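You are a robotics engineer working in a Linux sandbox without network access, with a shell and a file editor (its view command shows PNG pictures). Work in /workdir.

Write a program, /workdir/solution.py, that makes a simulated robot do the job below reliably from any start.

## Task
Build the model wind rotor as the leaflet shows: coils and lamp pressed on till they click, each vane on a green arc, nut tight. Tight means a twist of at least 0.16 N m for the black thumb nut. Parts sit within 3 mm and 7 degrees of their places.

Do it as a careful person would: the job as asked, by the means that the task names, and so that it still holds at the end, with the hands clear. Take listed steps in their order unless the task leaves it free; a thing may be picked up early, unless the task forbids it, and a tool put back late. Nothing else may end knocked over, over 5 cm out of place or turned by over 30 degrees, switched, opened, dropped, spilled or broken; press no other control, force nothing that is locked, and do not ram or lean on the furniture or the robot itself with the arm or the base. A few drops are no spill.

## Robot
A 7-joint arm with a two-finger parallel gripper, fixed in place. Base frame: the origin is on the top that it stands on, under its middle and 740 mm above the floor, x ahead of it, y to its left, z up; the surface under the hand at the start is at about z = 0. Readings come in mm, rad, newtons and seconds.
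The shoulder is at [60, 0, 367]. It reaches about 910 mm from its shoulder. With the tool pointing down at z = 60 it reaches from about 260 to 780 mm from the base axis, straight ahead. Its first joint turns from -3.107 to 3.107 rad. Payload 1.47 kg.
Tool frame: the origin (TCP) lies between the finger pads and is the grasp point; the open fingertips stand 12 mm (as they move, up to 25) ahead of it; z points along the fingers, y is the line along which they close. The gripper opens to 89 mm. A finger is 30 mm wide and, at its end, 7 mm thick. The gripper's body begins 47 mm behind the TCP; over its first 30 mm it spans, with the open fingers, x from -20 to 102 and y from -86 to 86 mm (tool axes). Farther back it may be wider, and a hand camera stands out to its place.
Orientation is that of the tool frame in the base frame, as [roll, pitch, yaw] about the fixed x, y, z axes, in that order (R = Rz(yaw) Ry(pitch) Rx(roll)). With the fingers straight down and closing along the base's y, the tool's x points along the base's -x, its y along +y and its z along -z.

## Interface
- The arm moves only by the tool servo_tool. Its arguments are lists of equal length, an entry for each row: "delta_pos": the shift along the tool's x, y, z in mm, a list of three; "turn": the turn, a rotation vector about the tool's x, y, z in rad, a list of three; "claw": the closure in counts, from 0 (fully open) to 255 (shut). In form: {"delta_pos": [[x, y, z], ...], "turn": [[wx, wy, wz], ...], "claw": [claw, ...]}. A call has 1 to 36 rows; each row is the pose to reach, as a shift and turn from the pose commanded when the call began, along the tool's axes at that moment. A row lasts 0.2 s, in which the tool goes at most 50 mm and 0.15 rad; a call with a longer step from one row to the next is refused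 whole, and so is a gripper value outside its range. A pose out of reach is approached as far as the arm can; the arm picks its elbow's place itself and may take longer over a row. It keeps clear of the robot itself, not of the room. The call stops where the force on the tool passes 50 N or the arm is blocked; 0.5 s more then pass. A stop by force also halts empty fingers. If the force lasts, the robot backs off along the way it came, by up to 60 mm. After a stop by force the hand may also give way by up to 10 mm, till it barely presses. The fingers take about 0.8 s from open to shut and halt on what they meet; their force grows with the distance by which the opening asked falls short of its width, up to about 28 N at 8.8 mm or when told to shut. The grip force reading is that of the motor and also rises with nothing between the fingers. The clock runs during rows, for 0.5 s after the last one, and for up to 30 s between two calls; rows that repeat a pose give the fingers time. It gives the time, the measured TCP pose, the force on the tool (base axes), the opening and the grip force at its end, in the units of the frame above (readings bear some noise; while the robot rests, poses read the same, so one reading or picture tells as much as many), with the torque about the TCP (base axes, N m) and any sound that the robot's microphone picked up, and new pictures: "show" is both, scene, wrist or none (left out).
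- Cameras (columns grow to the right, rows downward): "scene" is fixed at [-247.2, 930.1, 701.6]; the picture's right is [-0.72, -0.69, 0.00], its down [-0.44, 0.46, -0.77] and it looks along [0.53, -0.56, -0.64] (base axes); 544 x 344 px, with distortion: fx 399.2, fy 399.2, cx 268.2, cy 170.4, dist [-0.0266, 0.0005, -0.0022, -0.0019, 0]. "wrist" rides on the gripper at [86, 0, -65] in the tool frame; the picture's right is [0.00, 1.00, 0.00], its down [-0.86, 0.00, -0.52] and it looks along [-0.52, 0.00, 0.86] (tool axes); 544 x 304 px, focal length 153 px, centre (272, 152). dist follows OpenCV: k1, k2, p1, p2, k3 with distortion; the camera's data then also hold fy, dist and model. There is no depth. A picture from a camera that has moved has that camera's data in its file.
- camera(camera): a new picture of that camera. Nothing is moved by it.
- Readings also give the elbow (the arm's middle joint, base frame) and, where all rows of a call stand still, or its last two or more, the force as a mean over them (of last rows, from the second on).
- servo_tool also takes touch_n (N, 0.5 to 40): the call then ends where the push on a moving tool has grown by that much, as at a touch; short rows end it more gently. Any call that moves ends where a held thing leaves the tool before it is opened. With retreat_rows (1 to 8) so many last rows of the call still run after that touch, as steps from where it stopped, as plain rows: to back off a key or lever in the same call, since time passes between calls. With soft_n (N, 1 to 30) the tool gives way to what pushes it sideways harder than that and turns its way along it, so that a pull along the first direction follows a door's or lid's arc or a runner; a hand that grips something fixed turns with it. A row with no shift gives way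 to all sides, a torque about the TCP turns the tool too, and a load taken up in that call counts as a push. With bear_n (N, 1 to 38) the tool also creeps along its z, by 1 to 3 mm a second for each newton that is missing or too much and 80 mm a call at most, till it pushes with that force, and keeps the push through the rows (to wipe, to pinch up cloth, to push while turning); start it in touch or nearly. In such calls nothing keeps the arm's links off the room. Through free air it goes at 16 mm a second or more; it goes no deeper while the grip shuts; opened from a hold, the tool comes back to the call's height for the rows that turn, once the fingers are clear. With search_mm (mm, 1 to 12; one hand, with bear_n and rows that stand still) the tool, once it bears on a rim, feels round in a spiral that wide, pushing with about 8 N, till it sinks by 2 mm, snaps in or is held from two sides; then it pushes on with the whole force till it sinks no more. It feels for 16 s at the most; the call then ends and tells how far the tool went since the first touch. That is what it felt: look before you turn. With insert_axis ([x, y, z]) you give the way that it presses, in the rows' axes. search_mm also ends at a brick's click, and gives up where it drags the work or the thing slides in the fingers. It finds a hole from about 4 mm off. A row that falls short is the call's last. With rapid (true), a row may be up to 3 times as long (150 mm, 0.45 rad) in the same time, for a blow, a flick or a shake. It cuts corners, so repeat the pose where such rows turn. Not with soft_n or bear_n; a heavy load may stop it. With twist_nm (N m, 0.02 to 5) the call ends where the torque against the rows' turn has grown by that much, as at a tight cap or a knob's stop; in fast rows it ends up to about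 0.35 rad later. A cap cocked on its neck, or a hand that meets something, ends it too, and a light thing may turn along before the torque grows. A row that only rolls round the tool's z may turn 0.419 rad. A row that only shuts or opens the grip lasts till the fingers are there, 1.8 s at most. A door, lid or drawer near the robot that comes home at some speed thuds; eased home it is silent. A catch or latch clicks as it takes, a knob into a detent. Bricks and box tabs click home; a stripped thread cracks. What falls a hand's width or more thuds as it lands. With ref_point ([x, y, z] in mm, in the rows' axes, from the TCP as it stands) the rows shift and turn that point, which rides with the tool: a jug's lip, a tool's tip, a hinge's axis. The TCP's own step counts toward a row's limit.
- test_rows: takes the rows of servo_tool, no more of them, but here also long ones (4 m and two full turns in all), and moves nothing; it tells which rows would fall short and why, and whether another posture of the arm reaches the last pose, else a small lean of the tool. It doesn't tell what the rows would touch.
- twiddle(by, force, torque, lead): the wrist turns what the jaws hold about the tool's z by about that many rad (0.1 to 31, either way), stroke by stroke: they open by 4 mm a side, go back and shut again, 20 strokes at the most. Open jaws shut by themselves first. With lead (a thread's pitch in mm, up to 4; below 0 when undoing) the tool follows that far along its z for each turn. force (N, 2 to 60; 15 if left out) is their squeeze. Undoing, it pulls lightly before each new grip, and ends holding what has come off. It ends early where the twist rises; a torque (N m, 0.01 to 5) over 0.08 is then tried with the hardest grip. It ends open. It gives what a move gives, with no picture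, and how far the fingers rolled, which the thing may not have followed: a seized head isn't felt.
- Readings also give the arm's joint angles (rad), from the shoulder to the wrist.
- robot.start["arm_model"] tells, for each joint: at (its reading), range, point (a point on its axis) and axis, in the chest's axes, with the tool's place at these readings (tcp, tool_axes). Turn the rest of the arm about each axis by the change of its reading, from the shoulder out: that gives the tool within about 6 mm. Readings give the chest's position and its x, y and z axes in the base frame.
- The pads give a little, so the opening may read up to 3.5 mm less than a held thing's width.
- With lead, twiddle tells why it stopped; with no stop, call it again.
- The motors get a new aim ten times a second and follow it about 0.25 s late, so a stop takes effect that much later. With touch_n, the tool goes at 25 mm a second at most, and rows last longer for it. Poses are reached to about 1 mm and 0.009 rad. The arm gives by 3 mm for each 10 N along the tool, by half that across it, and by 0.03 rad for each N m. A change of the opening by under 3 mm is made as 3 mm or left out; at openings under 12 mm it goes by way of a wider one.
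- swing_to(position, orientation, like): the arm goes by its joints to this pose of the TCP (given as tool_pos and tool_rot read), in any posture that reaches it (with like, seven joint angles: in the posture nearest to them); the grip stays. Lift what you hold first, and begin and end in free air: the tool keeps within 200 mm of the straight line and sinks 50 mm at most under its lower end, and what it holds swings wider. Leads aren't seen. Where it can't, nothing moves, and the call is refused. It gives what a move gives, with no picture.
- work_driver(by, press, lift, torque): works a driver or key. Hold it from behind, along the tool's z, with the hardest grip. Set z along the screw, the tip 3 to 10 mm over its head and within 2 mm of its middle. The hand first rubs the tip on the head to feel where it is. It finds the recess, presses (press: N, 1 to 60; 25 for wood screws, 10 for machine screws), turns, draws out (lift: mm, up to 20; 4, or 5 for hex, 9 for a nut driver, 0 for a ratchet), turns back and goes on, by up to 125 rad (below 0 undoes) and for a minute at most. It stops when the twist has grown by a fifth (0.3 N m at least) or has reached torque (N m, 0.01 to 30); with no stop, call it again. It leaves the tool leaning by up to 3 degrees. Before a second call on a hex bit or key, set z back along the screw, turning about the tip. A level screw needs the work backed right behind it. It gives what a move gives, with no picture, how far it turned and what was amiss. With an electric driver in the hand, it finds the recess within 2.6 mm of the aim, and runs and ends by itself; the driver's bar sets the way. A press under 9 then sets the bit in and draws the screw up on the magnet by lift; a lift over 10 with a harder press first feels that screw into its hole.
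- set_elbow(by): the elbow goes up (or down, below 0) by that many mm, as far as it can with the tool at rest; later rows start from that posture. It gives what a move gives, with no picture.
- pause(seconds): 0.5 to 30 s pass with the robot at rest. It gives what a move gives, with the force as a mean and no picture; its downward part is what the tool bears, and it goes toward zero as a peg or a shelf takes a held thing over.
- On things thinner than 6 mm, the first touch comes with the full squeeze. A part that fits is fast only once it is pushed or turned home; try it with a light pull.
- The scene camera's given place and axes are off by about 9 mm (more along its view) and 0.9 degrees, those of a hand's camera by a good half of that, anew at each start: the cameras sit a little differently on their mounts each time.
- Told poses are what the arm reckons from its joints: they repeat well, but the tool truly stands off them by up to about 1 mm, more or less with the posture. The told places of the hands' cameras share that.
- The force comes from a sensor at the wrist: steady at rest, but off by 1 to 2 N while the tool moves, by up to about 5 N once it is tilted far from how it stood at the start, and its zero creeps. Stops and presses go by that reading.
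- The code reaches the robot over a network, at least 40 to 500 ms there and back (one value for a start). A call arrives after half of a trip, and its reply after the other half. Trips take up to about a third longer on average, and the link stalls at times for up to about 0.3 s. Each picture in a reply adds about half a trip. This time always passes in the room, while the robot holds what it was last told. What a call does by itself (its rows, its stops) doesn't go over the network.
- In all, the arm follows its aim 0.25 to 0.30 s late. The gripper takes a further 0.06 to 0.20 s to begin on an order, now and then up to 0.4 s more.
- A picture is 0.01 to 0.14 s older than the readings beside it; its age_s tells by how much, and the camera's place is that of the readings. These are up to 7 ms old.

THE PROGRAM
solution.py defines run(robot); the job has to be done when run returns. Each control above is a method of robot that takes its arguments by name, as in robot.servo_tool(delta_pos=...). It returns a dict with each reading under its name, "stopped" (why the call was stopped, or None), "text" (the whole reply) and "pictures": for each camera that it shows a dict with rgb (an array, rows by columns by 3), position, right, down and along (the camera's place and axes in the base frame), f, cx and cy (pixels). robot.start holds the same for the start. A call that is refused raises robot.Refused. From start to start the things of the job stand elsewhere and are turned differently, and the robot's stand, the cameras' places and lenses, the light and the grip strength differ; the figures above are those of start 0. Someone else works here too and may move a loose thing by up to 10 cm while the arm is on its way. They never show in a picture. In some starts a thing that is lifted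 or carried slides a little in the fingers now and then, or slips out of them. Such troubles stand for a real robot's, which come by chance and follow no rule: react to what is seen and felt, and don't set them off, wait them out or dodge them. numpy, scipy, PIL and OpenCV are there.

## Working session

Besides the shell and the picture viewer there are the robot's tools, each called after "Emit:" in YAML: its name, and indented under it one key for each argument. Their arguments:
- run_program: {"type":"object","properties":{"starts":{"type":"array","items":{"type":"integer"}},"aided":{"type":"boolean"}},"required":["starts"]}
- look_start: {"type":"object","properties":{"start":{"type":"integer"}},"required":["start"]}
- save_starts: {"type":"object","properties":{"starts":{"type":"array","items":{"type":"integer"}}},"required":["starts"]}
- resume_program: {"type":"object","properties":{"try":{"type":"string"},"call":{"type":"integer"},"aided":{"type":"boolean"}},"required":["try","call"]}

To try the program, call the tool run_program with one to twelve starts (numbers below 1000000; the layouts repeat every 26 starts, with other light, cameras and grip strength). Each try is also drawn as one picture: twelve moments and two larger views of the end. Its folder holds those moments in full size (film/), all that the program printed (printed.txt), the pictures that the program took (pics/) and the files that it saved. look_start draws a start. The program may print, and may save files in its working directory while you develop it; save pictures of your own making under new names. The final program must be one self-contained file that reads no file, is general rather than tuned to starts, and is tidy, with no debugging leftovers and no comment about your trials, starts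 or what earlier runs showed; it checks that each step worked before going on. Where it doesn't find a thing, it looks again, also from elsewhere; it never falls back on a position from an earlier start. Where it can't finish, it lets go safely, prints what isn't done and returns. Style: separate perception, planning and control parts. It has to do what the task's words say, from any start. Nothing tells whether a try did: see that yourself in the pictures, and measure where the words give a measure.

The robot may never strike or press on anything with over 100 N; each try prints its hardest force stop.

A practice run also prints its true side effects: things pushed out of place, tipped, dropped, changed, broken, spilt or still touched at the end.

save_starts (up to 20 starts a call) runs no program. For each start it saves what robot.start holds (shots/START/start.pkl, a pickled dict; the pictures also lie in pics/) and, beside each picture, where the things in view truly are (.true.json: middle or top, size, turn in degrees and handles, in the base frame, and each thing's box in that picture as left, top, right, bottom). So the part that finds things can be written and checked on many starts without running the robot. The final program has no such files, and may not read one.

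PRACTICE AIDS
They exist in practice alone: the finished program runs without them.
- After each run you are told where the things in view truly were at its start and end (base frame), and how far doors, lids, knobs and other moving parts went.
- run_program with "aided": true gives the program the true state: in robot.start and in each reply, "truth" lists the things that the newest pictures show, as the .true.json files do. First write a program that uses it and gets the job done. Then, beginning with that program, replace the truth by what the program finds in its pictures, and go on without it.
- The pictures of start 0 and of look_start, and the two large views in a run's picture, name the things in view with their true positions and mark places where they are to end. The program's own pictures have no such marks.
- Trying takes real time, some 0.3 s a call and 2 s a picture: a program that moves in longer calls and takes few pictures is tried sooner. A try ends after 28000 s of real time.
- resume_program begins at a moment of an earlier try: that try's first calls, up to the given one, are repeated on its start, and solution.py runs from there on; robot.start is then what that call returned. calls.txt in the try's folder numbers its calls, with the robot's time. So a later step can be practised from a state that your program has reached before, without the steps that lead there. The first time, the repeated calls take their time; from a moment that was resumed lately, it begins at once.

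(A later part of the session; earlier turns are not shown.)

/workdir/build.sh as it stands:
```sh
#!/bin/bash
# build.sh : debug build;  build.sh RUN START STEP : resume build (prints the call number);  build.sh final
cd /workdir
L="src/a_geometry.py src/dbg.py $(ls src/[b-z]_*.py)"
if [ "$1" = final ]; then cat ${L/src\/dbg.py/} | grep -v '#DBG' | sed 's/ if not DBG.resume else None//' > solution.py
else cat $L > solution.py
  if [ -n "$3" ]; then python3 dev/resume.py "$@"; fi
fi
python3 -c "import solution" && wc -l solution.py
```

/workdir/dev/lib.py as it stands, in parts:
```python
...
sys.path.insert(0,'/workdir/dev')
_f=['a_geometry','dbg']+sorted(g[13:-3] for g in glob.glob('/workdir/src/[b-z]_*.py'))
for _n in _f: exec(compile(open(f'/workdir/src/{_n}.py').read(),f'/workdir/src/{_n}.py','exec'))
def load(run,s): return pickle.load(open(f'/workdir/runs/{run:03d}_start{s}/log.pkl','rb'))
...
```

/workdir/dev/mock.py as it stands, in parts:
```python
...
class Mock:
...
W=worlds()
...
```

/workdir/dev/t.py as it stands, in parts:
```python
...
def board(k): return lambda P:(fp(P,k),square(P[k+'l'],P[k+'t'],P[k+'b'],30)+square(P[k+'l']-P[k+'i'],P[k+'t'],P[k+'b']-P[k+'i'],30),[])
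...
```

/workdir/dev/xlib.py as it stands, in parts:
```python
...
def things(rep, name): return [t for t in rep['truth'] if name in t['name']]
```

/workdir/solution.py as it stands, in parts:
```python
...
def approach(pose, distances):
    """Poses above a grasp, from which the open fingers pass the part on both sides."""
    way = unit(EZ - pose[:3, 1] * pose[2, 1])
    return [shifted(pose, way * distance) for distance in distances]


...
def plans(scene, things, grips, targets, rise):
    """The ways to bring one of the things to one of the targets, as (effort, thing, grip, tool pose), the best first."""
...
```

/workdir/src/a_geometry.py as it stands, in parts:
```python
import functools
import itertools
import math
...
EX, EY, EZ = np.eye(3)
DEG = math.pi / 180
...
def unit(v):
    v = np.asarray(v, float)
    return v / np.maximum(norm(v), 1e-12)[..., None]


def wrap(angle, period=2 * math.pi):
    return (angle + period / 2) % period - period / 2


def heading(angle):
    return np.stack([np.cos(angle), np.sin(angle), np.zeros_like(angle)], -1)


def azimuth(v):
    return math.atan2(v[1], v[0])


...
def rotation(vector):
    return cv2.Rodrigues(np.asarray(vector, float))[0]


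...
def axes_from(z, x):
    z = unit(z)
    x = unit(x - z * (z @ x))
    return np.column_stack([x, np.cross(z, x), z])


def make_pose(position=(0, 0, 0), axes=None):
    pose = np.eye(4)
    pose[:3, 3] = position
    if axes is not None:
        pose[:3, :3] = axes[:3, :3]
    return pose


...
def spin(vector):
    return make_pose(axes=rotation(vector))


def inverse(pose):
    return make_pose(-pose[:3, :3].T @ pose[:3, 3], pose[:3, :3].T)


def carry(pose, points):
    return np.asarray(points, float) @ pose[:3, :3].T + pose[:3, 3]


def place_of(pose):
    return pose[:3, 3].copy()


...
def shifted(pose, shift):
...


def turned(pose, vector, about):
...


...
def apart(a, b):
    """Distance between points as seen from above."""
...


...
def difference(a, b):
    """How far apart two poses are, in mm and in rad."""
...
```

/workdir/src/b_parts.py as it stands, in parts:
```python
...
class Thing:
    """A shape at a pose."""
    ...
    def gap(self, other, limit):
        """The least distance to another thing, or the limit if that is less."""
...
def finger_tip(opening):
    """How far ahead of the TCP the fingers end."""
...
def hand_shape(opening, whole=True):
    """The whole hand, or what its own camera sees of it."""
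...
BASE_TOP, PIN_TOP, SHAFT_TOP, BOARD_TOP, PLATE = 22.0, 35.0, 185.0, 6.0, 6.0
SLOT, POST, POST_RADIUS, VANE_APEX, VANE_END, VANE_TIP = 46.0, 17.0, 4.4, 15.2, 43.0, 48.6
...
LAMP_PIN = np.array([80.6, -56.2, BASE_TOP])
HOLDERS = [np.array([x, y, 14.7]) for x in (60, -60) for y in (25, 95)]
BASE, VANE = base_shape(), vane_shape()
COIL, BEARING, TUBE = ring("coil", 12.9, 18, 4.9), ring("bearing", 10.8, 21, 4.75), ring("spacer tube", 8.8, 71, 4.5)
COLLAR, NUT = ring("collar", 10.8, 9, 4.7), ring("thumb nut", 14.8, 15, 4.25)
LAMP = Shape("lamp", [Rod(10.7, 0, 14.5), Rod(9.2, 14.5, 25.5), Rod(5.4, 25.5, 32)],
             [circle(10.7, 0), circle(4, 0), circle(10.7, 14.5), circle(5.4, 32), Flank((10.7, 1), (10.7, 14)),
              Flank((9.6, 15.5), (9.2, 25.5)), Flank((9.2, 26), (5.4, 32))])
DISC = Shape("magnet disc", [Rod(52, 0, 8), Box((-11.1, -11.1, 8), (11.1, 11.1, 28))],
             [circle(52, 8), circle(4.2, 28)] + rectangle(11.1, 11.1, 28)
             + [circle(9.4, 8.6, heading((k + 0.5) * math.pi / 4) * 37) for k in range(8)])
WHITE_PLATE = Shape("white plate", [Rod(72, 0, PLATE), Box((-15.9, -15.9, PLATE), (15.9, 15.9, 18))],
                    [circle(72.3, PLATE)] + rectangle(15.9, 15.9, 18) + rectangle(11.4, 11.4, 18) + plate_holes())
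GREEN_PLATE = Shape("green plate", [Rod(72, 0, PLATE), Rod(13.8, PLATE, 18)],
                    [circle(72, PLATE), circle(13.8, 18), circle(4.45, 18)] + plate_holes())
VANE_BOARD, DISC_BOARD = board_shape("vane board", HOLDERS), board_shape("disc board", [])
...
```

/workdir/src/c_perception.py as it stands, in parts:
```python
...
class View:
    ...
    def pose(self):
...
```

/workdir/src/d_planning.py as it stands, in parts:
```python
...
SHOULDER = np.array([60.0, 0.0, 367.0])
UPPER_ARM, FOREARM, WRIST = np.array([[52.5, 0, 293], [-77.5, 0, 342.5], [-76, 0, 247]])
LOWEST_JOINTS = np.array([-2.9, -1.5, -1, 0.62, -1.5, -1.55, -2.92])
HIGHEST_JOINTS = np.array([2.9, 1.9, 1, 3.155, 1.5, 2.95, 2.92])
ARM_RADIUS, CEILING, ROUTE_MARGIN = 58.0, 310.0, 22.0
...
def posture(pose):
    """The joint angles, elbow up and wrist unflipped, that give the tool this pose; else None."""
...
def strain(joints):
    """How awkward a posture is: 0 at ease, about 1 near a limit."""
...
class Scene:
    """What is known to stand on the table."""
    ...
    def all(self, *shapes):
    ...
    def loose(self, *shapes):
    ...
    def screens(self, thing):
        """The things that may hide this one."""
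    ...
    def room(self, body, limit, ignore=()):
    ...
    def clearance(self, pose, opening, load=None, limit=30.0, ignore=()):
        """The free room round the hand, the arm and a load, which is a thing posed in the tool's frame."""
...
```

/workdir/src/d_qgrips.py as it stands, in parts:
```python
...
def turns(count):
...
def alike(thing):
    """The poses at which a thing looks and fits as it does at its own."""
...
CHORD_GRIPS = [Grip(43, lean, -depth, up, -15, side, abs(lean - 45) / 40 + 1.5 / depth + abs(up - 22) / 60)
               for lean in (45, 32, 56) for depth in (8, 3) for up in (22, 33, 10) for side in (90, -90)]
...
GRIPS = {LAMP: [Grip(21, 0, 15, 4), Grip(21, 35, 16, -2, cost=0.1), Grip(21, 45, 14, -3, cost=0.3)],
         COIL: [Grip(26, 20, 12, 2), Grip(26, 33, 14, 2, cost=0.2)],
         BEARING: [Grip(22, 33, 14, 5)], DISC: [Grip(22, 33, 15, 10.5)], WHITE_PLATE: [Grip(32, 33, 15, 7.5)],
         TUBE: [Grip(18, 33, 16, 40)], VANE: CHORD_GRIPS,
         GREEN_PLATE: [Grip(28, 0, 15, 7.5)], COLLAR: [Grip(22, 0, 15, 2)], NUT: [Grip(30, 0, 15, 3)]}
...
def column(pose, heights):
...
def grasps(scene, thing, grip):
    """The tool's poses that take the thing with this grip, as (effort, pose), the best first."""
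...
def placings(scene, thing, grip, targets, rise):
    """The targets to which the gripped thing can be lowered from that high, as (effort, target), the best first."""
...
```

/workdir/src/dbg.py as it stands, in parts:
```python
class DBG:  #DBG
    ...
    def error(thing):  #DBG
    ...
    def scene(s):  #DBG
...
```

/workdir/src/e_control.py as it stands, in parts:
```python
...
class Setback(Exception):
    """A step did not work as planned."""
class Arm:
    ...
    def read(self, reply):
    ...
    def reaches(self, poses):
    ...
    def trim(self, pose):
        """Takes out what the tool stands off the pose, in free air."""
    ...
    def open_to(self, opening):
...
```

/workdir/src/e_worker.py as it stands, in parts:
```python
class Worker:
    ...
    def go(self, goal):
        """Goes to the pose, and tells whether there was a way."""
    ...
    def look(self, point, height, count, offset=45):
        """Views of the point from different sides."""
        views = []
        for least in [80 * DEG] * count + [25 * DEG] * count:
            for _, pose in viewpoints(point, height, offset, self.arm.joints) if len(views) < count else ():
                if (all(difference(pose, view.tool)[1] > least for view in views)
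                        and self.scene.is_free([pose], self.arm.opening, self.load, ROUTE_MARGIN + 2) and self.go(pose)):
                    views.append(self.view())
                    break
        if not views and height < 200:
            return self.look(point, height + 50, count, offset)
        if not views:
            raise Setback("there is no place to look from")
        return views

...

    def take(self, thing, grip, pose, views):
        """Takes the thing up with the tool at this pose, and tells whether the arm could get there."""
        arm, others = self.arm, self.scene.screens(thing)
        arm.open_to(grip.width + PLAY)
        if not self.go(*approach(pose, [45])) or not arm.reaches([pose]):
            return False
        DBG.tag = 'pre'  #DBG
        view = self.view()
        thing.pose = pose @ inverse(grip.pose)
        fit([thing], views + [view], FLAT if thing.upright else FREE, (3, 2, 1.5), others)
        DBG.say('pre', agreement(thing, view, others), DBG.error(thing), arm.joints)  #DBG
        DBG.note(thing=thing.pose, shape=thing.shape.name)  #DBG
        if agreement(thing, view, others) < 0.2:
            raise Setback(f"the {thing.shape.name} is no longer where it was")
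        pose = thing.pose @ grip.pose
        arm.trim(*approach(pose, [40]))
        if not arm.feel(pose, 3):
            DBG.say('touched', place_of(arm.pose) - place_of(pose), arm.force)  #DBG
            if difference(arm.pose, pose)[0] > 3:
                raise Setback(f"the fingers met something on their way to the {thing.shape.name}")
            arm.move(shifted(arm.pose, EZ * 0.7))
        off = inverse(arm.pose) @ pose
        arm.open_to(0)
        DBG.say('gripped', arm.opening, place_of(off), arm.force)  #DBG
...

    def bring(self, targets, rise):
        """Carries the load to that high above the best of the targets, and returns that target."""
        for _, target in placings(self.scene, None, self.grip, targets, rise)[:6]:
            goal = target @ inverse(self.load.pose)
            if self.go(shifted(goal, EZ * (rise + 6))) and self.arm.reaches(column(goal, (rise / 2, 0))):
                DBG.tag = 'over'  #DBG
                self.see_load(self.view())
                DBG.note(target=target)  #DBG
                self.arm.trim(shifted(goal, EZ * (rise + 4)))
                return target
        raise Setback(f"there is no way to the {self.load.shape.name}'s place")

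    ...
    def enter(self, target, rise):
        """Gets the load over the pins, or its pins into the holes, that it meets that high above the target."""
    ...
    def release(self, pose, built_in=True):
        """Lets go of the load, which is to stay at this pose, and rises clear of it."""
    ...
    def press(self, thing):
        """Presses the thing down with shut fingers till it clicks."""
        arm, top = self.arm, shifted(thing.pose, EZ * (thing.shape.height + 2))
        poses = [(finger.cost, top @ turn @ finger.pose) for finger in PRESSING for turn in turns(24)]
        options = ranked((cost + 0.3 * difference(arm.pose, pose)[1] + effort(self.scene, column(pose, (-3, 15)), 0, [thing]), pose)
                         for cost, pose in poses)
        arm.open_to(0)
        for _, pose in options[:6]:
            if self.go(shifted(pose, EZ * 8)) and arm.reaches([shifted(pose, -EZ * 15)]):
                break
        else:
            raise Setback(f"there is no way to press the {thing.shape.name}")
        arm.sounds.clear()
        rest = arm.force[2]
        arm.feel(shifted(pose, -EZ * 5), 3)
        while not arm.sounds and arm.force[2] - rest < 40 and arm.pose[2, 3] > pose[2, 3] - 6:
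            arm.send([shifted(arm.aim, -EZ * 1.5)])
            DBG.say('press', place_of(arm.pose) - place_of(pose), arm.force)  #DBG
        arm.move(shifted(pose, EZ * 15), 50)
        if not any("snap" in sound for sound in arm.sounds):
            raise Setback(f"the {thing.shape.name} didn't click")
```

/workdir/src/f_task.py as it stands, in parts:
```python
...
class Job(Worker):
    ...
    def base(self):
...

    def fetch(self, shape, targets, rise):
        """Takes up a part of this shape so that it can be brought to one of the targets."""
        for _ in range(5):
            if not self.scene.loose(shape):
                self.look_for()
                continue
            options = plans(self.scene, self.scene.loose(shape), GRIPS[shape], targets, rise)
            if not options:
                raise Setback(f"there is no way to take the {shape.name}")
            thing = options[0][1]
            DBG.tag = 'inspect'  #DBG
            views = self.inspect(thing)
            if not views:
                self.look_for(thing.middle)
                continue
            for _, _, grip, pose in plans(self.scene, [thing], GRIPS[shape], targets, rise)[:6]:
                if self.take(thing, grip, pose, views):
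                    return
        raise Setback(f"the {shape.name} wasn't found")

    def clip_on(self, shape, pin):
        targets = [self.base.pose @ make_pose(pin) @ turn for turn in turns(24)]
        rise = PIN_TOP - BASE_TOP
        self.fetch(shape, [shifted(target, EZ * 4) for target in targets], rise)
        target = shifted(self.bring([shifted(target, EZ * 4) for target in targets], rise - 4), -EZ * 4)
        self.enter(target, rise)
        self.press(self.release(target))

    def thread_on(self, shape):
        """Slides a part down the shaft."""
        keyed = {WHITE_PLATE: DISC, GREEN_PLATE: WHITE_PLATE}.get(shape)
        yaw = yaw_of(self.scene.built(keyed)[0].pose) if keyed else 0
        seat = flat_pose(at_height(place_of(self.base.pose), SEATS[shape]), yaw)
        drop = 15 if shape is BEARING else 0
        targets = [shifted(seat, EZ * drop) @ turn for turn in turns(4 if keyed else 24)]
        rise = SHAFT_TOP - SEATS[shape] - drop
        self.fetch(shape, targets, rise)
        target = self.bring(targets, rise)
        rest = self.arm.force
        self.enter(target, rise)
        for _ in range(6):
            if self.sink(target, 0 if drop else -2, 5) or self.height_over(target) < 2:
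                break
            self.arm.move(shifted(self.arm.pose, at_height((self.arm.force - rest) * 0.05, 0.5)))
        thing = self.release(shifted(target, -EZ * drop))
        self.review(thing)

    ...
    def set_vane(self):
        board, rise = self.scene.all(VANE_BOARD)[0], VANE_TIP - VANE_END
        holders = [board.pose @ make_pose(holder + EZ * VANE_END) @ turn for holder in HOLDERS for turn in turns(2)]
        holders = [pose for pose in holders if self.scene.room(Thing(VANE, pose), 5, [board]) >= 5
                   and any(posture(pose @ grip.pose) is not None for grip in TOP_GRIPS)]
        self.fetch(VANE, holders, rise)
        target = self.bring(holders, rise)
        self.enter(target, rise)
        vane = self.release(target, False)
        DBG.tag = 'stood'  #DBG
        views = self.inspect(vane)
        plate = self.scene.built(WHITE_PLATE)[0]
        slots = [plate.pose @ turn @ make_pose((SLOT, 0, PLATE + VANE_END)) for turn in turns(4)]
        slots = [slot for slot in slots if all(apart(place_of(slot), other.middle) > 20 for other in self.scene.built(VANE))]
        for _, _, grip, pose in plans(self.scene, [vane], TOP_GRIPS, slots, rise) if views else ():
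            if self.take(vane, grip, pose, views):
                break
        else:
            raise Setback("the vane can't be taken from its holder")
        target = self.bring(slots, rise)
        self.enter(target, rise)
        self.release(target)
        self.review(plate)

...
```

```bash
cd /workdir && cat > dev/p2.py <<'E'
__name__='x'; exec(open('/workdir/dev/mock.py').read())
print(Mock().start['arm_model']['range'])
def why(sc,pose,op,ign=()):
    if posture(pose) is None: return 'ik'
    h=Thing(hand_shape(round(op)),pose); g=min((h.gap(t,30),t.shape.name) for t in sc.things if t not in ign); return '%s %.0f/%.0f'%(g[1][:6],g[0],sc.clearance(pose,op,None,30,ign))
sc=Scene(); sc.things=W[12]; t=sc.all(LAMP)[0]; b=sc.all(BASE)[0]
T=[shifted(b.pose@make_pose(LAMP_PIN)@u,EZ*4) for u in turns(24)]
g=GRIPS[LAMP][1]
for e,x in placings(sc,t,g,T,9)[:3]: print(round(e,2),posture(x@g.pose),[why(sc,p,21,[t]) for p in column(x@g.pose,(15,40,60,100,150,200))])
for s in (2,8):
    sc=Scene(); sc.things=[t for t in W[s] if t.shape not in(COIL,LAMP,BEARING,TUBE)]; board=sc.all(VANE_BOARD)[0]
    H=[board.pose @ make_pose(holder + EZ * VANE_END) @ turn for holder in HOLDERS for turn in turns(2)]
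    print(s,[(int(apart(place_of(h),SHOULDER)),round(sc.room(Thing(VANE,h),5,[board]))) for h in H[::2]])
    for t in sc.all(VANE): print('  ',t.middle,t.pose[2,:3],int(abs(wrap(azimuth(t.pose[:3,2])-azimuth(t.middle-SHOULDER),math.pi)/DEG)),sum(len(grasps(sc,t,g)) for g in CHORD_GRIPS),[why(sc,p@g.pose,53,[t]) for p in alike(t) for g in CHORD_GRIPS[6:8] if (p@g.pose)[2,2]<0])
E
OMP_NUM_THREADS=1 python3 dev/p2.py
```

```text
[[-3.05433, 3.05433], [-2.02458, 2.05949], [-3.05433, 3.05433], [-0.05236, 3.15905], [-3.05433, 3.05433], [-1.65806, 3.10669], [-3.05433, 3.05433]]
0.43 [0.07 0.44 0.   2.44 0.18 0.87 0.08] ['base 14/14', 'base 30/30', 'base 30/30', 'base 30/30', 'base 30/30', 'base 30/30']
0.43 [0.16 0.45 0.   2.42 0.04 0.88 0.02] ['base 14/14', 'base 24/24', 'base 24/24', 'base 24/24', 'base 30/30', 'base 30/30']
0.43 [-0.01  0.42  0.    2.48  0.32  0.84  0.13] ['base 14/14', 'base 30/30', 'base 30/30', 'base 30/30', 'base 30/30', 'base 30/30']
2 [(364, 5), (420, 5), (451, 5), (497, 5)]
   [426.17 422.54  19.3 ] [ 0.1   0.99 -0.01] 88 20 ['vane b 8/8', 'vane b -0/-0']
   [389.34 153.07  21.13] [-0.04 -1.   -0.05] 72 21 ['vane b 14/14', 'base 5/5']
   [516.49 336.94  11.72] [-0.5  -0.86 -0.04] 10 0 ['ik', 'table -1/-1']
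   [271.25 286.63  13.78] [-0.18 -0.98  0.09] 89 12 ['collar -2/-2', 'vane b 3/3']
8 [(585, 5), (628, 5), (685, 5), (723, 5)]
   [ 706.63 -481.04   23.23] [-0.3   0.95  0.01] 22 10 ['table 6/6', 'ik']
   [ 743.38 -358.78   22.48] [-0.04 -0.99 -0.15] 38 18 ['ik', 'vane b 18/18']
   [ 426.67 -428.45    9.98] [-0.05 -0.99 -0.11] 46 6 ['table 9/9', 'vane -2/-2']
   [ 478.82 -428.16   32.84] [ 0.67  0.74 -0.03] 63 0 ['vane b -4/-4', 'ik']
```

```bash
cd /workdir && cat > src/d_qgrips.py <<'E'


# ======================================================================================
# Planning: grips, places and viewpoints
# ======================================================================================

PLAY = 10  # how much wider than a part the fingers open


def tool_down(position, side, lean=0.0):
    """The tool pointing down with its camera toward the heading side, and leaning that way."""
    return make_pose(position, axes_from(-heading(side) * math.sin(lean) - EZ * math.cos(lean), heading(side)))


class Grip:
    """The tool's pose in an upright part's frame, given by how far out and up a corner of the fingertips lies."""

    def __init__(self, width, lean, out, up, corner=15, side=0, cost=0.0, roll=0):
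        axes = tool_down((0, 0, 0), side * DEG, lean * DEG)
        self.pose = shifted(axes, heading(side * DEG) * out + EZ * up - carry(axes, (corner, 0, finger_tip(width))))
        self.pose, self.width, self.cost = self.pose @ spin(EZ * roll * DEG), width, cost


class Grasp:
    """A way to take a thing: a grip, from which the tool may be turned as far as the shutting fingers put right."""

    def __init__(self, thing, grip, pose, roll=0.0, skew=0.0):
        self.thing, self.grip, self.cost = thing, grip, grip.cost + 2 * abs(roll) + 4 * abs(skew)
        self.opening = grip.width / math.cos(skew) + 30 * abs(math.tan(skew)) + PLAY
        pose = turned(pose @ grip.pose, pose[:3, 2] * roll, place_of(pose))
        self.hold = inverse(thing.pose) @ turned(pose, EZ * skew, carry(pose, EZ * 20))

    @property
    def pose(self):
        return self.thing.pose @ self.hold

    def above(self, distance):
        """The pose from which the open fingers come down on both sides of the thing."""
        return shifted(self.pose, unit(EZ - self.pose[:3, 1] * self.pose[2, 1]) * distance)


CHORD_GRIPS = [Grip(43, lean, -depth, up, -15, side, abs(lean - 45) / 40 + 1.5 / depth + abs(up - 22) / 60, roll)
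               for lean, roll in ((45, 0), (32, 0), (56, 0), (54, 180))
               for depth in (8, 3) for up in (22, 33, 10) for side in (90, -90)]
TOP_GRIPS = [Grip(20, 0, 0, VANE_END - 22, 0, side) for side in (0, 180)]
for top_grip in TOP_GRIPS:
    top_grip.pose[1, 3] = (VANE_APEX - POST_RADIUS) / 2
GRIPS = {LAMP: [Grip(21, 0, 15, 4), Grip(21, 18, 15, 1, cost=0.1)]
         + [Grip(21, lean, out + less, -3, cost=abs(lean - 35) / 60 + less / 6 + 0.2, roll=roll)
            for lean, out, roll in ((35, 16, 0), (45, 13, 0), (55, 9, 0), (54, 9, 180)) for less in (0, 2, 4)],
         COIL: [Grip(26, 20, 12, 2), Grip(26, 33, 14, 2, cost=0.2)],
         BEARING: [Grip(22, 33, 14, 5)], DISC: [Grip(22, 33, 15, 10.5)], WHITE_PLATE: [Grip(32, 33, 15, 7.5)],
         TUBE: [Grip(18, 33, 16, 40)], VANE: CHORD_GRIPS,
         GREEN_PLATE: [Grip(28, 0, 15, 7.5)], COLLAR: [Grip(22, 0, 15, 2)], NUT: [Grip(30, 0, 15, 3)]}
PRESSING = [Grip(0, 0, 15, 0), Grip(0, 20, 0, 0, cost=0.2), Grip(0, 33, 0, 0, cost=0.5)]


def turns(count):
    return [spin(EZ * 2 * math.pi * k / count) for k in range(count)]


def alike(thing):
    """The poses at which a thing looks and fits as it does at its own."""
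    if thing.shape is VANE:
        return [thing.pose, thing.pose @ spin(EY * math.pi)]
    if thing.shape in (DISC, WHITE_PLATE):
        return [thing.pose @ turn for turn in turns(4)]
    poses = [thing.pose]
    if thing.shape not in (LAMP, GREEN_PLATE):
        poses.append(thing.pose @ make_pose(EZ * thing.shape.height, rotation(EX * math.pi)))
    if thing.upright:
        return [pose @ turn for pose in poses for turn in turns(24) if pose[2, 2] > 0]
    return [make_pose(place_of(pose), axes_from(pose[:3, 2], EZ)) for pose in poses]


def column(pose, heights):
    return [shifted(pose, EZ * height) for height in heights]


def effort(scene, poses, opening, ignore=()):
    """How tight and awkward these poses are for the hand and the arm; infinite where they won't do."""
    total = 0.0
    for pose in poses:
        room = scene.clearance(pose, opening, None, 20, ignore)
        if room < 0.3:
            return math.inf
        total += 3 / (room + 1) + strain(posture(pose))
    return total / len(poses)


def best_first(options, effort_of):
    """Yields the items of (cost, item) pairs by cost plus effort, and works an effort out only when it matters."""
    heap = sorted((cost, k, False, item) for k, (cost, item) in enumerate(options))
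    while heap and heap[0][0] < math.inf:
        cost, k, whole, item = heapq.heappop(heap)
        if whole:
            yield item
        else:
            heapq.heappush(heap, (cost + effort_of(item), k, True, item))


class Goal:
    """The poses at any of which a part may end, and how high above them it first meets a pin or a hole."""

    def __init__(self, poses, rise):
        self.poses, self.rise = poses, rise

    def effort(self, scene, pose, grip, ignore=()):
        heights = np.linspace(0, self.rise + 25, 3 + int(self.rise / 40))
        return effort(scene, column(pose @ grip.pose, heights), grip.width + PLAY, ignore)

    def ranked(self, scene, grip):
        return best_first([(0, pose) for pose in self.poses], lambda pose: self.effort(scene, pose, grip))


def grasps(scene, things, grips, goal):
    """Yields the grasps with which one of the things can be brought to the goal, the best first."""
    @functools.cache
    def placing(grip):
        return min((goal.effort(scene, pose, grip) for pose in goal.poses), default=math.inf)

    def total(grasp):
        taking = effort(scene, [grasp.above(distance) for distance in (0, 8, 25, 50)], grasp.opening, [grasp.thing])
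        return taking + placing(grasp.grip) if taking < math.inf else taking

    twists = list(itertools.product(np.array([0, 12, -12, 24, -24]) * DEG, np.array([0, 12, -12]) * DEG))
    options = [Grasp(thing, grip, pose, *twist) for thing in things for pose in alike(thing) for grip in grips
               if (pose @ grip.pose)[2, 2] < -0.3 for twist in twists[:1 if thing.upright else None]]
    return best_first([(grasp.cost, grasp) for grasp in options], total)


def viewpoints(point, height, offset, joints):
    """Yields tool poses that high above the point and that far beside it, the handiest first."""
    def bother(pose):
        angles = posture(pose)
        return math.inf if angles is None else strain(angles) + 0.3 * abs(angles[6] - joints[6])

    outward, options = azimuth(point - SHOULDER), []
    for side, lean in itertools.product(outward + np.arange(-150, 151, 30) * DEG, np.array([0, 15, 30, 45, -20, -35]) * DEG):
        pose = tool_down(point + EZ * height - heading(side) * offset, side)
        options.append((3 * abs(lean), turned(pose, heading(outward - math.pi / 2) * lean, point)))
    return best_first(options, bother)
E
python3 - <<'E'
import re
def sub(f,pairs):
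    s=open('/workdir/src/'+f).read()
    for a,b in pairs:
        assert a in s,(f,a); s=s.replace(a,b)
    open('/workdir/src/'+f,'w').write(s)
sub('a_geometry.py',[('import itertools','import heapq\nimport itertools')])
sub('d_planning.py',[('-1.55, -2.92','-1.55, -2.97'),('2.95, 2.92','2.95, 2.97')])
sub('e_worker.py',[('for _, pose in viewpoints','for pose in viewpoints'),
('''thing, grip, pose, views):
        """Takes the thing up with the tool at this pose, and tells whether the arm could get there."""
        arm, others = self.arm, self.scene.screens(thing)
        arm.open_to(grip.width + PLAY)
        if not self.go(*approach(pose, [45])) or not arm.reaches([pose]):''','''grasp, views):
        """Takes a thing up, and tells whether the arm could get there."""
        arm, thing, grip, others = self.arm, grasp.thing, grasp.grip, self.scene.screens(grasp.thing)
        arm.open_to(grasp.opening)
        if not self.go(grasp.above(45)) or not arm.reaches([grasp.pose]):'''),
('''        thing.pose = pose @ inverse(grip.pose)
''',''),
('''        pose = thing.pose @ grip.pose
        arm.trim(*approach(pose, [40]))''','''        pose = grasp.pose
        arm.trim(grasp.above(40))'''),
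("DBG.error(thing), arm.joints)","DBG.error(thing), arm.joints, 'cost', grasp.cost, grip.cost)"),
("for _, target in placings(self.scene, None, self.grip, targets, rise)[:6]:","rise = goal.rise\n        for target in itertools.islice(goal.ranked(self.scene, self.grip), 6):"),
("def bring(self, targets, rise):","def bring(self, goal):"),
("            goal = target @ inverse(self.load.pose)","            end = target @ inverse(self.load.pose)"),
("shifted(goal, EZ * (rise","shifted(end, EZ * (rise"),("column(goal, (rise","column(end, (rise"),
('''        options = ranked((cost + 0.3 * difference(arm.pose, pose)[1] + effort(self.scene, column(pose, (-3, 15)), 0, [thing]), pose)
                         for cost, pose in poses)''','''        options = best_first(poses, lambda pose: 0.3 * difference(arm.pose, pose)[1] + effort(self.scene, column(pose, (-3, 15)), 0, [thing]))'''),
("for _, pose in options[:6]:","for pose in itertools.islice(options, 6):"),
])
sub('f_task.py',[("def fetch(self, shape, targets, rise):","def fetch(self, shape, goal):"),
('''            options = plans(self.scene, self.scene.loose(shape), GRIPS[shape], targets, rise)
            if not options:
                raise Setback(f"there is no way to take the {shape.name}")
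            thing = options[0][1]
''','''            things = self.scene.loose(shape)
            best = next(grasps(self.scene, things, GRIPS[shape], goal), None)
            thing = best.thing if best else things[attempt % len(things)]
'''),("for _ in range(5):","for attempt in range(5):"),
('''            for _, _, grip, pose in plans(self.scene, [thing], GRIPS[shape], targets, rise)[:6]:
                if self.take(thing, grip, pose, views):''','''            for grasp in itertools.islice(grasps(self.scene, [thing], GRIPS[shape], goal), 6):
                if self.take(grasp, views):'''),
('''f"the {shape.name} wasn't found"''','''f"the {shape.name} wasn't found or can't be taken"'''),
('''        targets = [self.base.pose @ make_pose(pin) @ turn for turn in turns(24)]
        rise = PIN_TOP - BASE_TOP
        self.fetch(shape, [shifted(target, EZ * 4) for target in targets], rise)
        target = shifted(self.bring([shifted(target, EZ * 4) for target in targets], rise - 4), -EZ * 4)
        self.enter(target, rise)
        self.press(self.release(target))''','''        drop = 6
        goal = Goal([self.base.pose @ make_pose(pin + EZ * drop) @ turn for turn in turns(24)], PIN_TOP - BASE_TOP - drop)
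        self.fetch(shape, goal)
        target = self.bring(goal)
        self.enter(target, goal.rise)
        self.press(self.release(shifted(target, -EZ * drop)))'''),
("self.fetch(shape, targets, rise)\n        target = self.bring(targets, rise)","self.fetch(shape, Goal(targets, rise))\n        target = self.bring(Goal(targets, rise))"),
("self.fetch(VANE, holders, rise)","self.fetch(VANE, Goal(holders, rise))"),("bring(holders, rise)","bring(Goal(holders, rise))"),("bring(slots, rise)","bring(Goal(slots, rise))"),
('''        for _, _, grip, pose in plans(self.scene, [vane], TOP_GRIPS, slots, rise) if views else ():
            if self.take(vane, grip, pose, views):''','''        for grasp in grasps(self.scene, [vane], TOP_GRIPS, Goal(slots, rise)) if views else ():
            if self.take(grasp, views):''')])
open('/workdir/dev/ed.py','w').write('''def sub(f,pairs):
    s=open('/workdir/src/'+f).read()
    for a,b in pairs:
        if isinstance(a,tuple): i=s.index(a[0]); j=s.index(a[1],i) if a[1] else len(s); s=s[:i]+b+s[j:]
        else:
            assert a in s,(f,a); s=s.replace(a,b)
    open('/workdir/src/'+f,'w').write(s)
''')
E
./build.sh; OMP_NUM_THREADS=1 python3 dev/mock.py 2>&1 | tail -30; for s in 0 1 2 3 5 6 8 11 12 16 17; do echo -n "$s:$(grep ===== /tmp/mock$s.txt | tail -1 | cut -d' ' -f4) "; done
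```

```text
1546 solution.py
1 cpu 17 sim 732 calls 407 pics 107 noroute 0 Not done: vane the vane can't be taken from its holder | 
0 cpu 20 sim 581 calls 310 pics 88 noroute 4 Not done: vane the vane wasn't found or can't be taken | 
3 cpu 18 sim 751 calls 418 pics 111 noroute 3 
2 cpu 26 sim 755 calls 426 pics 111 noroute 1 
6 cpu 11 sim 393 calls 207 pics 59 noroute 3 Not done: white plate there is no way to the white plate's place | 
5 cpu 24 sim 632 calls 354 pics 99 noroute 33 Not done: vane the vane wasn't found or can't be taken | 
11 cpu 2 sim 62 calls 35 pics 28 noroute 0 Not done: lamp the lamp wasn't found or can't be taken | 
12 cpu 4 sim 60 calls 32 pics 22 noroute 6 Not done: lamp there is no way to the lamp's place | 
8 cpu 23 sim 735 calls 411 pics 111 noroute 4 
16 cpu 18 sim 667 calls 366 pics 96 noroute 6 Not done: vane the vane can't be taken from its holder | 
17 cpu 11 sim 394 calls 205 pics 59 noroute 3 Not done: white plate there is no way to the white plate's place | 
0:11 1:13 2:14 3:14 5:12 6:8 8:14 11:1 12:1 16:12 17:8 
```

Emit:
run_program:
  starts: [2,29,34,27]
  aided: true

```text
start 2: the program ran to its end; ended at 732 s after 477 calls; force stops 0; side effects: rotor vane is still touched; picture: runs/013_start2/film.png
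truly, at the start (base frame, mm): rotor base middle [358.0, 15.0, 92.0], turned -92.0 degrees; brass bearing middle [265.0, 385.0, 17.0], turned -90.0 degrees; black magnet disc middle [279.0, -339.0, 20.0], turned -102.0 degrees; white rotor plate middle [230.0, -204.0, 15.0], turned -102.0 degrees; green rotor plate middle [379.0, -234.0, 15.0], turned -102.0 degrees; spacer tube middle [397.0, -385.0, 41.0], turned 75.0 degrees; red collar middle [269.0, 332.0, 11.0], turned -96.0 degrees; rotor vane middle [517.0, 339.0, 11.0], turned -64.0 degrees; rotor vane middle [389.0, 156.0, 20.0], turned -137.0 degrees; rotor vane middle [426.0, 423.0, 20.0], turned 49.0 degrees; rotor vane middle [270.0, 290.0, 16.0], turned 55.0 degrees; copper coil middle [180.0, 407.0, 15.0], turned -77.0 degrees; copper coil middle [103.0, 352.0, 9.0], turned -44.0 degrees; copper coil middle [179.0, 207.0, 15.0], turned 95.0 degrees; copper coil middle [79.0, 292.0, 9.0], turned -56.0 degrees; yellow signal lamp middle [405.0, 294.0, 16.0], turned 66.0 degrees
truly, at the end (base frame, mm): rotor base middle [358.0, 15.0, 92.0], turned -92.0 degrees; white rotor plate middle [356.0, 17.0, 80.0], turned -90.0 degrees; green rotor plate middle [379.0, -234.0, 15.0], turned -102.0 degrees; spacer tube middle [357.0, 15.0, 106.0], turned 87.0 degrees; red collar middle [269.0, 332.0, 11.0], turned -96.0 degrees; rotor vane middle [517.0, 339.0, 11.0], turned -64.0 degrees; rotor vane middle [389.0, 156.0, 20.0], turned -137.0 degrees; rotor vane middle [339.0, 358.0, 62.0], turned 103.0 degrees; rotor vane middle [269.0, 290.0, 16.0], turned 55.0 degrees; copper coil middle [333.0, 42.0, 31.0], turned 35.0 degrees; yellow signal lamp middle [300.0, -63.0, 39.0], turned -2.0 degrees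; black thumb nut middle [229.0, 130.0, 8.0], turned 62.0 degrees; vane board middle [315.0, 295.0, 7.0], turned -90.0 degrees; leaflet middle [585.0, -10.0, 133.0], turned -90.0 degrees
Not done: vane the vane didn't go on

start 29: the program ran to its end; ended at 239 s after 165 calls; force stops 0; side effects: rotor base is still touched; picture: runs/013_start29/film.png
truly, at the start (base frame, mm): rotor base middle [350.0, 31.0, 92.0], turned -85.0 degrees; brass bearing middle [265.0, 435.0, 17.0], turned -90.0 degrees; black magnet disc middle [312.0, -366.0, 20.0], turned -88.0 degrees; white rotor plate middle [232.0, -246.0, 15.0], turned -88.0 degrees; green rotor plate middle [384.0, -240.0, 15.0], turned -88.0 degrees; spacer tube middle [440.0, -335.0, 41.0], turned -180.0 degrees; red collar middle [281.0, 378.0, 11.0], turned 83.0 degrees; rotor vane middle [472.0, 406.0, 13.0], turned 179.0 degrees; rotor vane middle [244.0, 246.0, 18.0], turned 64.0 degrees; rotor vane middle [335.0, 478.0, 20.0], turned -171.0 degrees; rotor vane middle [349.0, 288.0, 24.0], turned -79.0 degrees; copper coil middle [50.0, 407.0, 9.0], turned -156.0 degrees; copper coil middle [184.0, 351.0, 15.0], turned 180.0 degrees; copper coil middle [181.0, 238.0, 15.0], turned -34.0 degrees; copper coil middle [31.0, 228.0, 9.0], turned 132.0 degrees; yellow signal lamp middle [243.0, 179.0, 10.0], turned 17.0 degrees
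truly, at the end (base frame, mm): rotor base middle [350.0, 31.0, 92.0], turned -85.0 degrees; brass bearing middle [265.0, 435.0, 17.0], turned -90.0 degrees; black magnet disc middle [312.0, -366.0, 20.0], turned -88.0 degrees; white rotor plate middle [232.0, -246.0, 15.0], turned -88.0 degrees; green rotor plate middle [384.0, -240.0, 15.0], turned -88.0 degrees; red collar middle [281.0, 378.0, 11.0], turned 83.0 degrees; rotor vane middle [472.0, 406.0, 13.0], turned 179.0 degrees; rotor vane middle [244.0, 246.0, 18.0], turned 64.0 degrees; rotor vane middle [335.0, 478.0, 20.0], turned -171.0 degrees; rotor vane middle [349.0, 288.0, 24.0], turned -79.0 degrees; copper coil middle [378.0, 8.0, 31.0], turned 77.0 degrees; copper coil middle [326.0, 3.0, 32.0], turned 49.0 degrees; copper coil middle [181.0, 238.0, 15.0], turned -34.0 degrees; copper coil middle [31.0, 228.0, 9.0], turned 132.0 degrees; yellow signal lamp middle [302.0, -53.0, 39.0], turned -36.0 degrees; black thumb nut middle [437.0, 200.0, 10.0], turned 156.0 degrees
Not done: coil the arm was stopped on its way

start 34: the program ran to its end; ended at 119 s after 92 calls; force stops 0; side effects: none; picture: runs/013_start34/film.png
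truly, at the start (base frame, mm): rotor base middle [261.0, -327.0, 92.0], turned 54.0 degrees; brass bearing middle [704.0, -280.0, 17.0], turned -145.0 degrees; black magnet disc middle [-112.0, -297.0, 20.0], turned -178.0 degrees; white rotor plate middle [8.0, -216.0, 15.0], turned -178.0 degrees; green rotor plate middle [14.0, -368.0, 15.0], turned -178.0 degrees; spacer tube middle [-153.0, -424.0, 41.0], turned 44.0 degrees; red collar middle [625.0, -265.0, 11.0], turned -180.0 degrees; rotor vane middle [742.0, -376.0, 18.0], turned 98.0 degrees; rotor vane middle [428.0, -430.0, 16.0], turned 89.0 degrees; rotor vane middle [714.0, -490.0, 15.0], turned 76.0 degrees; rotor vane middle [480.0, -432.0, 28.0], turned -23.0 degrees; copper coil middle [605.0, -69.0, 9.0], turned -26.0 degrees; copper coil middle [708.0, -196.0, 15.0], turned 108.0 degrees; copper coil middle [530.0, -84.0, 9.0], turned -65.0 degrees; copper coil middle [478.0, -88.0, 9.0], turned -154.0 degrees; yellow signal lamp middle [479.0, -249.0, 16.0], turned 159.0 degrees
truly, at the end (base frame, mm): rotor base middle [261.0, -327.0, 92.0], turned 54.0 degrees; brass bearing middle [704.0, -280.0, 17.0], turned -145.0 degrees; black magnet disc middle [-112.0, -297.0, 20.0], turned -178.0 degrees; white rotor plate middle [8.0, -216.0, 15.0], turned -178.0 degrees; green rotor plate middle [14.0, -368.0, 15.0], turned -178.0 degrees; spacer tube middle [-153.0, -424.0, 41.0], turned 44.0 degrees; red collar middle [625.0, -265.0, 11.0], turned -180.0 degrees; rotor vane middle [742.0, -376.0, 18.0], turned 98.0 degrees; rotor vane middle [428.0, -430.0, 16.0], turned 89.0 degrees; rotor vane middle [714.0, -490.0, 15.0], turned 76.0 degrees; rotor vane middle [480.0, -432.0, 28.0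], turned -23.0 degrees; copper coil middle [605.0, -69.0, 9.0], turned -26.0 degrees; copper coil middle [708.0, -196.0, 15.0], turned 108.0 degrees; copper coil middle [530.0, -84.0, 9.0], turned -65.0 degrees; copper coil middle [478.0, -88.0, 9.0], turned -154.0 degrees; yellow signal lamp middle [352.0, -294.0, 40.0], turned 29.0 degrees
Not done: lamp the lamp didn't click

start 27: the program ran to its end; ended at 111 s after 59 calls; force stops 0; side effects: vane board is still touched; rotor lamp is still touched; picture: runs/013_start27/film.png
truly, at the start (base frame, mm): rotor base middle [309.0, 13.0, 92.0], turned 60.0 degrees; brass bearing middle [265.0, 435.0, 17.0], turned -90.0 degrees; black magnet disc middle [301.0, -348.0, 20.0], turned -92.0 degrees; white rotor plate middle [230.0, -222.0, 15.0], turned -92.0 degrees; green rotor plate middle [382.0, -228.0, 15.0], turned -92.0 degrees; spacer tube middle [430.0, -333.0, 41.0], turned 69.0 degrees; red collar middle [265.0, 375.0, 11.0], turned -90.0 degrees; rotor vane middle [312.0, 499.0, 17.0], turned 165.0 degrees; rotor vane middle [418.0, 342.0, 16.0], turned -61.0 degrees; rotor vane middle [395.0, 490.0, 15.0], turned -64.0 degrees; rotor vane middle [272.0, 221.0, 13.0], turned -90.0 degrees; copper coil middle [39.0, 363.0, 9.0], turned 118.0 degrees; copper coil middle [207.0, 417.0, 15.0], turned -103.0 degrees; copper coil middle [178.0, 247.0, 15.0], turned 129.0 degrees; copper coil middle [81.0, 288.0, 9.0], turned -145.0 degrees; yellow signal lamp middle [381.0, 199.0, 10.0], turned 78.0 degrees
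truly, at the end (base frame, mm): rotor base middle [309.0, 13.0, 92.0], turned 60.0 degrees; brass bearing middle [265.0, 437.0, 16.0], turned -90.0 degrees; black magnet disc middle [301.0, -348.0, 20.0], turned -92.0 degrees; white rotor plate middle [230.0, -222.0, 15.0], turned -92.0 degrees; green rotor plate middle [382.0, -228.0, 15.0], turned -92.0 degrees; spacer tube middle [430.0, -333.0, 41.0], turned 69.0 degrees; red collar middle [265.0, 377.0, 10.0], turned -90.0 degrees; rotor vane middle [313.0, 501.0, 17.0], turned 166.0 degrees; rotor vane middle [418.0, 345.0, 16.0], turned -64.0 degrees; rotor vane middle [396.0, 488.0, 15.0], turned -70.0 degrees; rotor vane middle [271.0, 219.0, 13.0], turned -91.0 degrees; copper coil middle [39.0, 363.0, 9.0], turned 118.0 degrees; copper coil middle [207.0, 419.0, 15.0], turned -102.0 degrees; copper coil middle [179.0, 249.0, 15.0], turned 129.0 degrees; copper coil middle [81.0, 288.0, 9.0], turned -145.0 degrees; yellow signal lamp middle [383.0, 195.0, 10.0], turned 74.0 degrees
Not done: lamp the fingers missed the lamp
```

```bash
cd /workdir; cut -c1-330 runs/013_start2/say.txt | cut -d' ' -f2- | awk '/===== 3/{s=1} /===== 6/{s=0} !s'
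```

```text
#-1 ===== 0 survey of the table
#10 stock [-2.4 5.4 -4.9 -0. 0. 0. ] [('whi', [69, 8, 6]), ('mag', [36, 2, 2]), ('van', [70, 68, 59, 55]), ('lam', [51]), ('lam', [34, 8, 6, 4, 4, 3, 3, 2]), ('coi', [51, 44, 44, 43, 39, 8, 4, 3, 3, 2, 1, 0]), ('col', [36]), ('spa', [24, 7, 5, 4, 3, 3, 2, 1])]
#14 calibrated [-2.7 6.1 -5.5] [-0. 0.2 0.5] [0.6 0.7 0.7 0.7]
#17 base [356.9 14.5 -0. ] -92.36 0.7 ERR[-1.1 -0.5 0.5] yaw -0.4 tilt 0
#17 ===== 1 lamp
#19 inspect lamp -> lamp 0.51 [-0.3 0.1 -2. ] ERR[-1. -2.4 -0.3] tilt 94
#20 pre 0.46 ERR[-0.9 -2.1 0.3] tilt 94 [ 1. 0.5 -0. 2.3 -1.2 0.7 2.5] cost 0.53 0.53
#20 gripped 20.4 [ 0.6 0.4 -0. ] [ 1.9 -1.2 1.8]
#21 load 0.72 [-3.3 -0. 2.5] [ 0. -1.7 -0. ] model ERR[-0.5 -1.3 0.7] tilt 94
#22 load 0.59 [ 0.2 -0. -1.1] [-0. -2.5 0. ] model ERR[-0.8 -0.8 -1.1] tilt 4
#22 sink -1.0 False [-0.1 0.6 2.1] [ 0.1 1.6 -2. ]
#22 press [ 0.8 -0.1 -1.2] [-1.6 0.6 5.4]
#22 press [ 0.9 -0.7 -1.5] [-1.1 0.7 8.2]
#22 press [ 1.2 -0.6 -1.6] [-2.3 0.4 12.6]
#22 press [ 1.8 -0.8 -1.6] [-2.1 0.4 14.8]
#22 press [ 2.6 -1.3 -2. ] [-2.1 0.2 18. ]
#22 > ['heard: snap']
#22 press [ 1.8 -1.1 -2.9] [-4.8 0.6 23.5]
#22 ===== 2 coil
#24 inspect coil -> coil 0.69 [-0.3 -0.7 -0. ] ERR[-0.4 -1.2 -0. ] tilt 0
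#25 pre 0.56 ERR[-0.3 -1.2 -0. ] tilt 0 [ 1.5 0.3 -0. 2.5 -0. 0.7 -0. ] cost 0.0 0.0
#25 gripped 25.7 [ 0. -0.2 0.1] [ 0.3 -0.7 -0.2]
#26 load 0.59 [-3.2 -0.1 3.1] [-0. -1.2 0. ] model ERR[ 0.1 -1.6 0.2] tilt 0
#27 load 0.73 [-4.5 -0.1 4.1] [-0. -2.6 0. ] model ERR[-1.6 -0.1 -0.1] tilt 0
#27 sink -1.0 True [-0.2 0.5 -1.6] [-0.9 0.4 -0.2]
#27 press [ 0.9 0. -2.1] [-1.9 -0.2 4.4]
#27 press [ 0.9 -0.2 -2.3] [-2.2 0.3 7.2]
#27 press [ 1.3 -0.3 -2.5] [-2.3 -1. 10. ]
#27 > ['heard: snap']
#27 press [ 0.5 -0.2 -3.2] [-5.3 0.2 14. ]
#42 ===== 6 bearing
#44 inspect bearing -> bearing 0.62 [-0.8 -0.8 -0. ] ERR[-0.6 -1.4 -0.5] tilt 0
#45 pre 0.6 ERR[-0.6 -1.5 -0.5] tilt 0 [ 1.1 0.8 0. 1.7 -0. 1.3 0. ] cost 0.0 0.0
#45 gripped 21.1 [ 0.5 -0.4 -1. ] [-0.6 -0.3 -1.7]
#46 load 0.64 [-0.7 -0.1 0.9] [-0. -1.2 0. ] model ERR[-0.3 -1.5 0. ] tilt 0
#47 load 0.61 [-1.1 -0. 1.5] [0. 3.1 0. ] model ERR[-0.3 -1.2 0.8] tilt 1
#47 sink 140.0 True [ 0.2 0.3 139.9] [-0.4 -0.1 -3.2]
#47 sink 0 True [ 0.1 -0.2 -0.1] [-3.4 -0.7 -2.2]
#48 review 0.68 [0.8 0.3 9.1] 0.0 ERR[-1.1 -0.5 -0.5] tilt 0
#48 ===== 7 magnet disc
#50 inspect magnet disc -> magnet disc 0.77 [-0.3 0.4 -0. ] ERR[-0.2 0.3 -0. ] yaw 0.3 tilt 0
#51 pre 0.71 ERR[-0.2 0.2 -0. ] yaw 0.1 tilt 0 [-1.1 0.6 -0. 2. 0.4 1.1 0.3] cost 0.0 0.0
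#51 gripped 22.1 [-0.2 0.1 -0.2] [ 0.1 -0.2 1.9]
#52 load 0.76 [ 0.1 -0.2 0.1] [-0.1 -0.4 0.1] model ERR[-1.2 0.4 -0.1] yaw 0.3 tilt 0
#53 load 0.6 [ 2.7 -0.3 2.3] [0.1 4. 0. ] model ERR[-0.5 -0.5 3.4] yaw -0.0 tilt 5
#53 sink 134.0 False [ -0.6 -0.5 144.7] [-2.5 0.8 -4.1]
#53 > ['the tool went since the first touch: [0.5, 0.8, -58.1]']
#53 search [-0.2 -0.1 73.5] [-0.9 0.3 -4. ]
#53 sink -2 False [ 0.3 -0.3 3.8] [-1.9 0.1 -3.8]
#53 sink -2 False [ 0.4 -0.2 3.9] [-1.3 0. -3.8]
#53 sink -2 False [ 0.3 -0.3 3.6] [-1.2 0. -2.3]
#53 sink -2 False [ 0.4 -0.3 3.5] [-1.5 0. -1.9]
#53 sink -2 False [ 0.4 -0.3 3.5] [-1.5 -0.3 -1.8]
#53 sink -2 False [ 0.4 -0.2 3.5] [-1.6 0. -1.4]
#54 review 0.52 [ 0.5 -0.5 3.8] 0.21 ERR[-1.1 0.5 0. ] yaw 0.0 tilt 0
#54 ===== 8 white plate
#56 inspect white plate -> white plate 0.67 [0.1 0.4 0. ] ERR[-1.1 0.9 0. ] yaw 0.3 tilt 0
#57 pre 0.52 ERR[-1. 0.8 0. ] yaw 0.3 tilt 0 [-0.6 0.3 -0. 2.5 -0.3 0.9 -0.2] cost 0.0 0.0
#57 gripped 30.7 [-0. 0.1 0.2] [-1.5 0.2 -1.7]
#58 load 0.66 [-0.5 -0.2 -0.9] [-0.1 -0.6 0. ] model ERR[-1.2 0.1 -0.3] yaw 0.3 tilt 0
#59 load 0.59 [-0.5 -0.3 -1.2] [-0. -0.5 -0. ] model ERR[-0.1 0.1 -0.2] yaw 0.0 tilt 0
#59 sink 126.0 True [ 0. 1. 126.7] [-1.3 -0.3 -2.9]
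#59 sink -2 False [ 0.3 1.3 19.5] [-1.4 -0.1 -1.3]
#59 sink -2 False [ 0.4 1.4 19.7] [-1.7 0.1 -1.4]
#59 sink -2 False [-0.4 1. 19.6] [-1.9 -0.1 -1.6]
#59 sink -2 False [-0.1 1. 19.7] [-1.7 -0.1 -1.3]
#59 sink -2 False [-0.3 1. 19.6] [-1.5 -0.2 -1.7]
#59 sink -2 False [-0. 1.1 19.3] [-1.7 -0.2 -1.6]
#60 review 0.27 [-0.6 0.2 4.6] -1.17 ERR[ 2.9 -3.5 -19. ] yaw 2.2 tilt 21
#60 ===== 9 spacer tube
#62 inspect spacer tube -> spacer tube 0.44 [ 0.2 0.8 -0. ] ERR[-0.9 0.3 0.5] tilt 0
#63 pre 0.57 ERR[-0.9 0.2 0.5] tilt 0 [-0.8 1. -0. 1.2 -0. 1.6 -0.1] cost 0.0 0.0
#63 gripped 17.3 [-0.3 0.2 -0.4] [-0.9 -0.1 1. ]
#64 load 0.72 [-1.5 0. 0.5] [-0. 5.5 0. ] model ERR[-0.6 0.4 0.6] tilt 0
#64 no route [373.7 19. 260.1]
#65 load 0.6 [-0. -0. -0.8] [-0. 5.2 0. ] model ERR[0.3 0.2 1. ] tilt 1
#65 sink 106.0 True [ -0.3 0.7 105.5] [-1.1 0.6 -1.8]
#65 sink -2 False [ 0.5 0.5 101.1] [-0.1 0. -1.5]
#65 sink -2 False [ 0.4 0.5 101.1] [-0.5 0. -1.4]
#65 sink -2 False [ 0.4 0.6 101.1] [-1.1 0.2 -1. ]
#65 sink -2 False [ 0.4 0.5 101.1] [-1.2 -0.1 -1.2]
#65 sink -2 False [ 0.5 0.4 101.1] [-1.7 -0.2 -1.1]
#65 sink -2 False [ 0.4 0.2 101. ] [-0.8 0.5 -1.1]
#66 review 0.55 [-0. 1.1 1.8] 0.0 ERR[-0.1 -0.5 0.5] tilt 0
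#66 ===== 10 vane
#68 inspect vane -> vane 0.72 [-1.3 -0.4 -0.1] ERR[-1.2 -0.9 0.2] yaw 0.4 tilt 90
#69 pre 0.68 ERR[-1.3 -0.8 0.7] yaw 0.1 tilt 90 [ 1.2 0.9 -0. 1.6 -0.8 1.1 2.5] cost 0.5 0.5
#69 gripped 43.2 [0. 0.1 0.2] [ 1.9 -0.9 1.4]
#70 load 0.8 [-1.5 -0.2 1.5] [-0. -0.4 0. ] model ERR[-1.2 -1.1 1.2] yaw 0.0 tilt 90
#71 load 0.59 [-3.2 0.1 5.1] [-0. -6.2 0. ] model ERR[ 5.4 -4.2 0.8] yaw -13.0 tilt 178
#71 sink -1.0 False [0.2 0.2 5.7] [-1.7 0.3 -2. ]
#71 > ['the tool went since the first touch: [0.1, -1.4, -1.6]']
#71 search [ 0.8 -0.9 4.3] [-1.5 -0.7 4.7]
```

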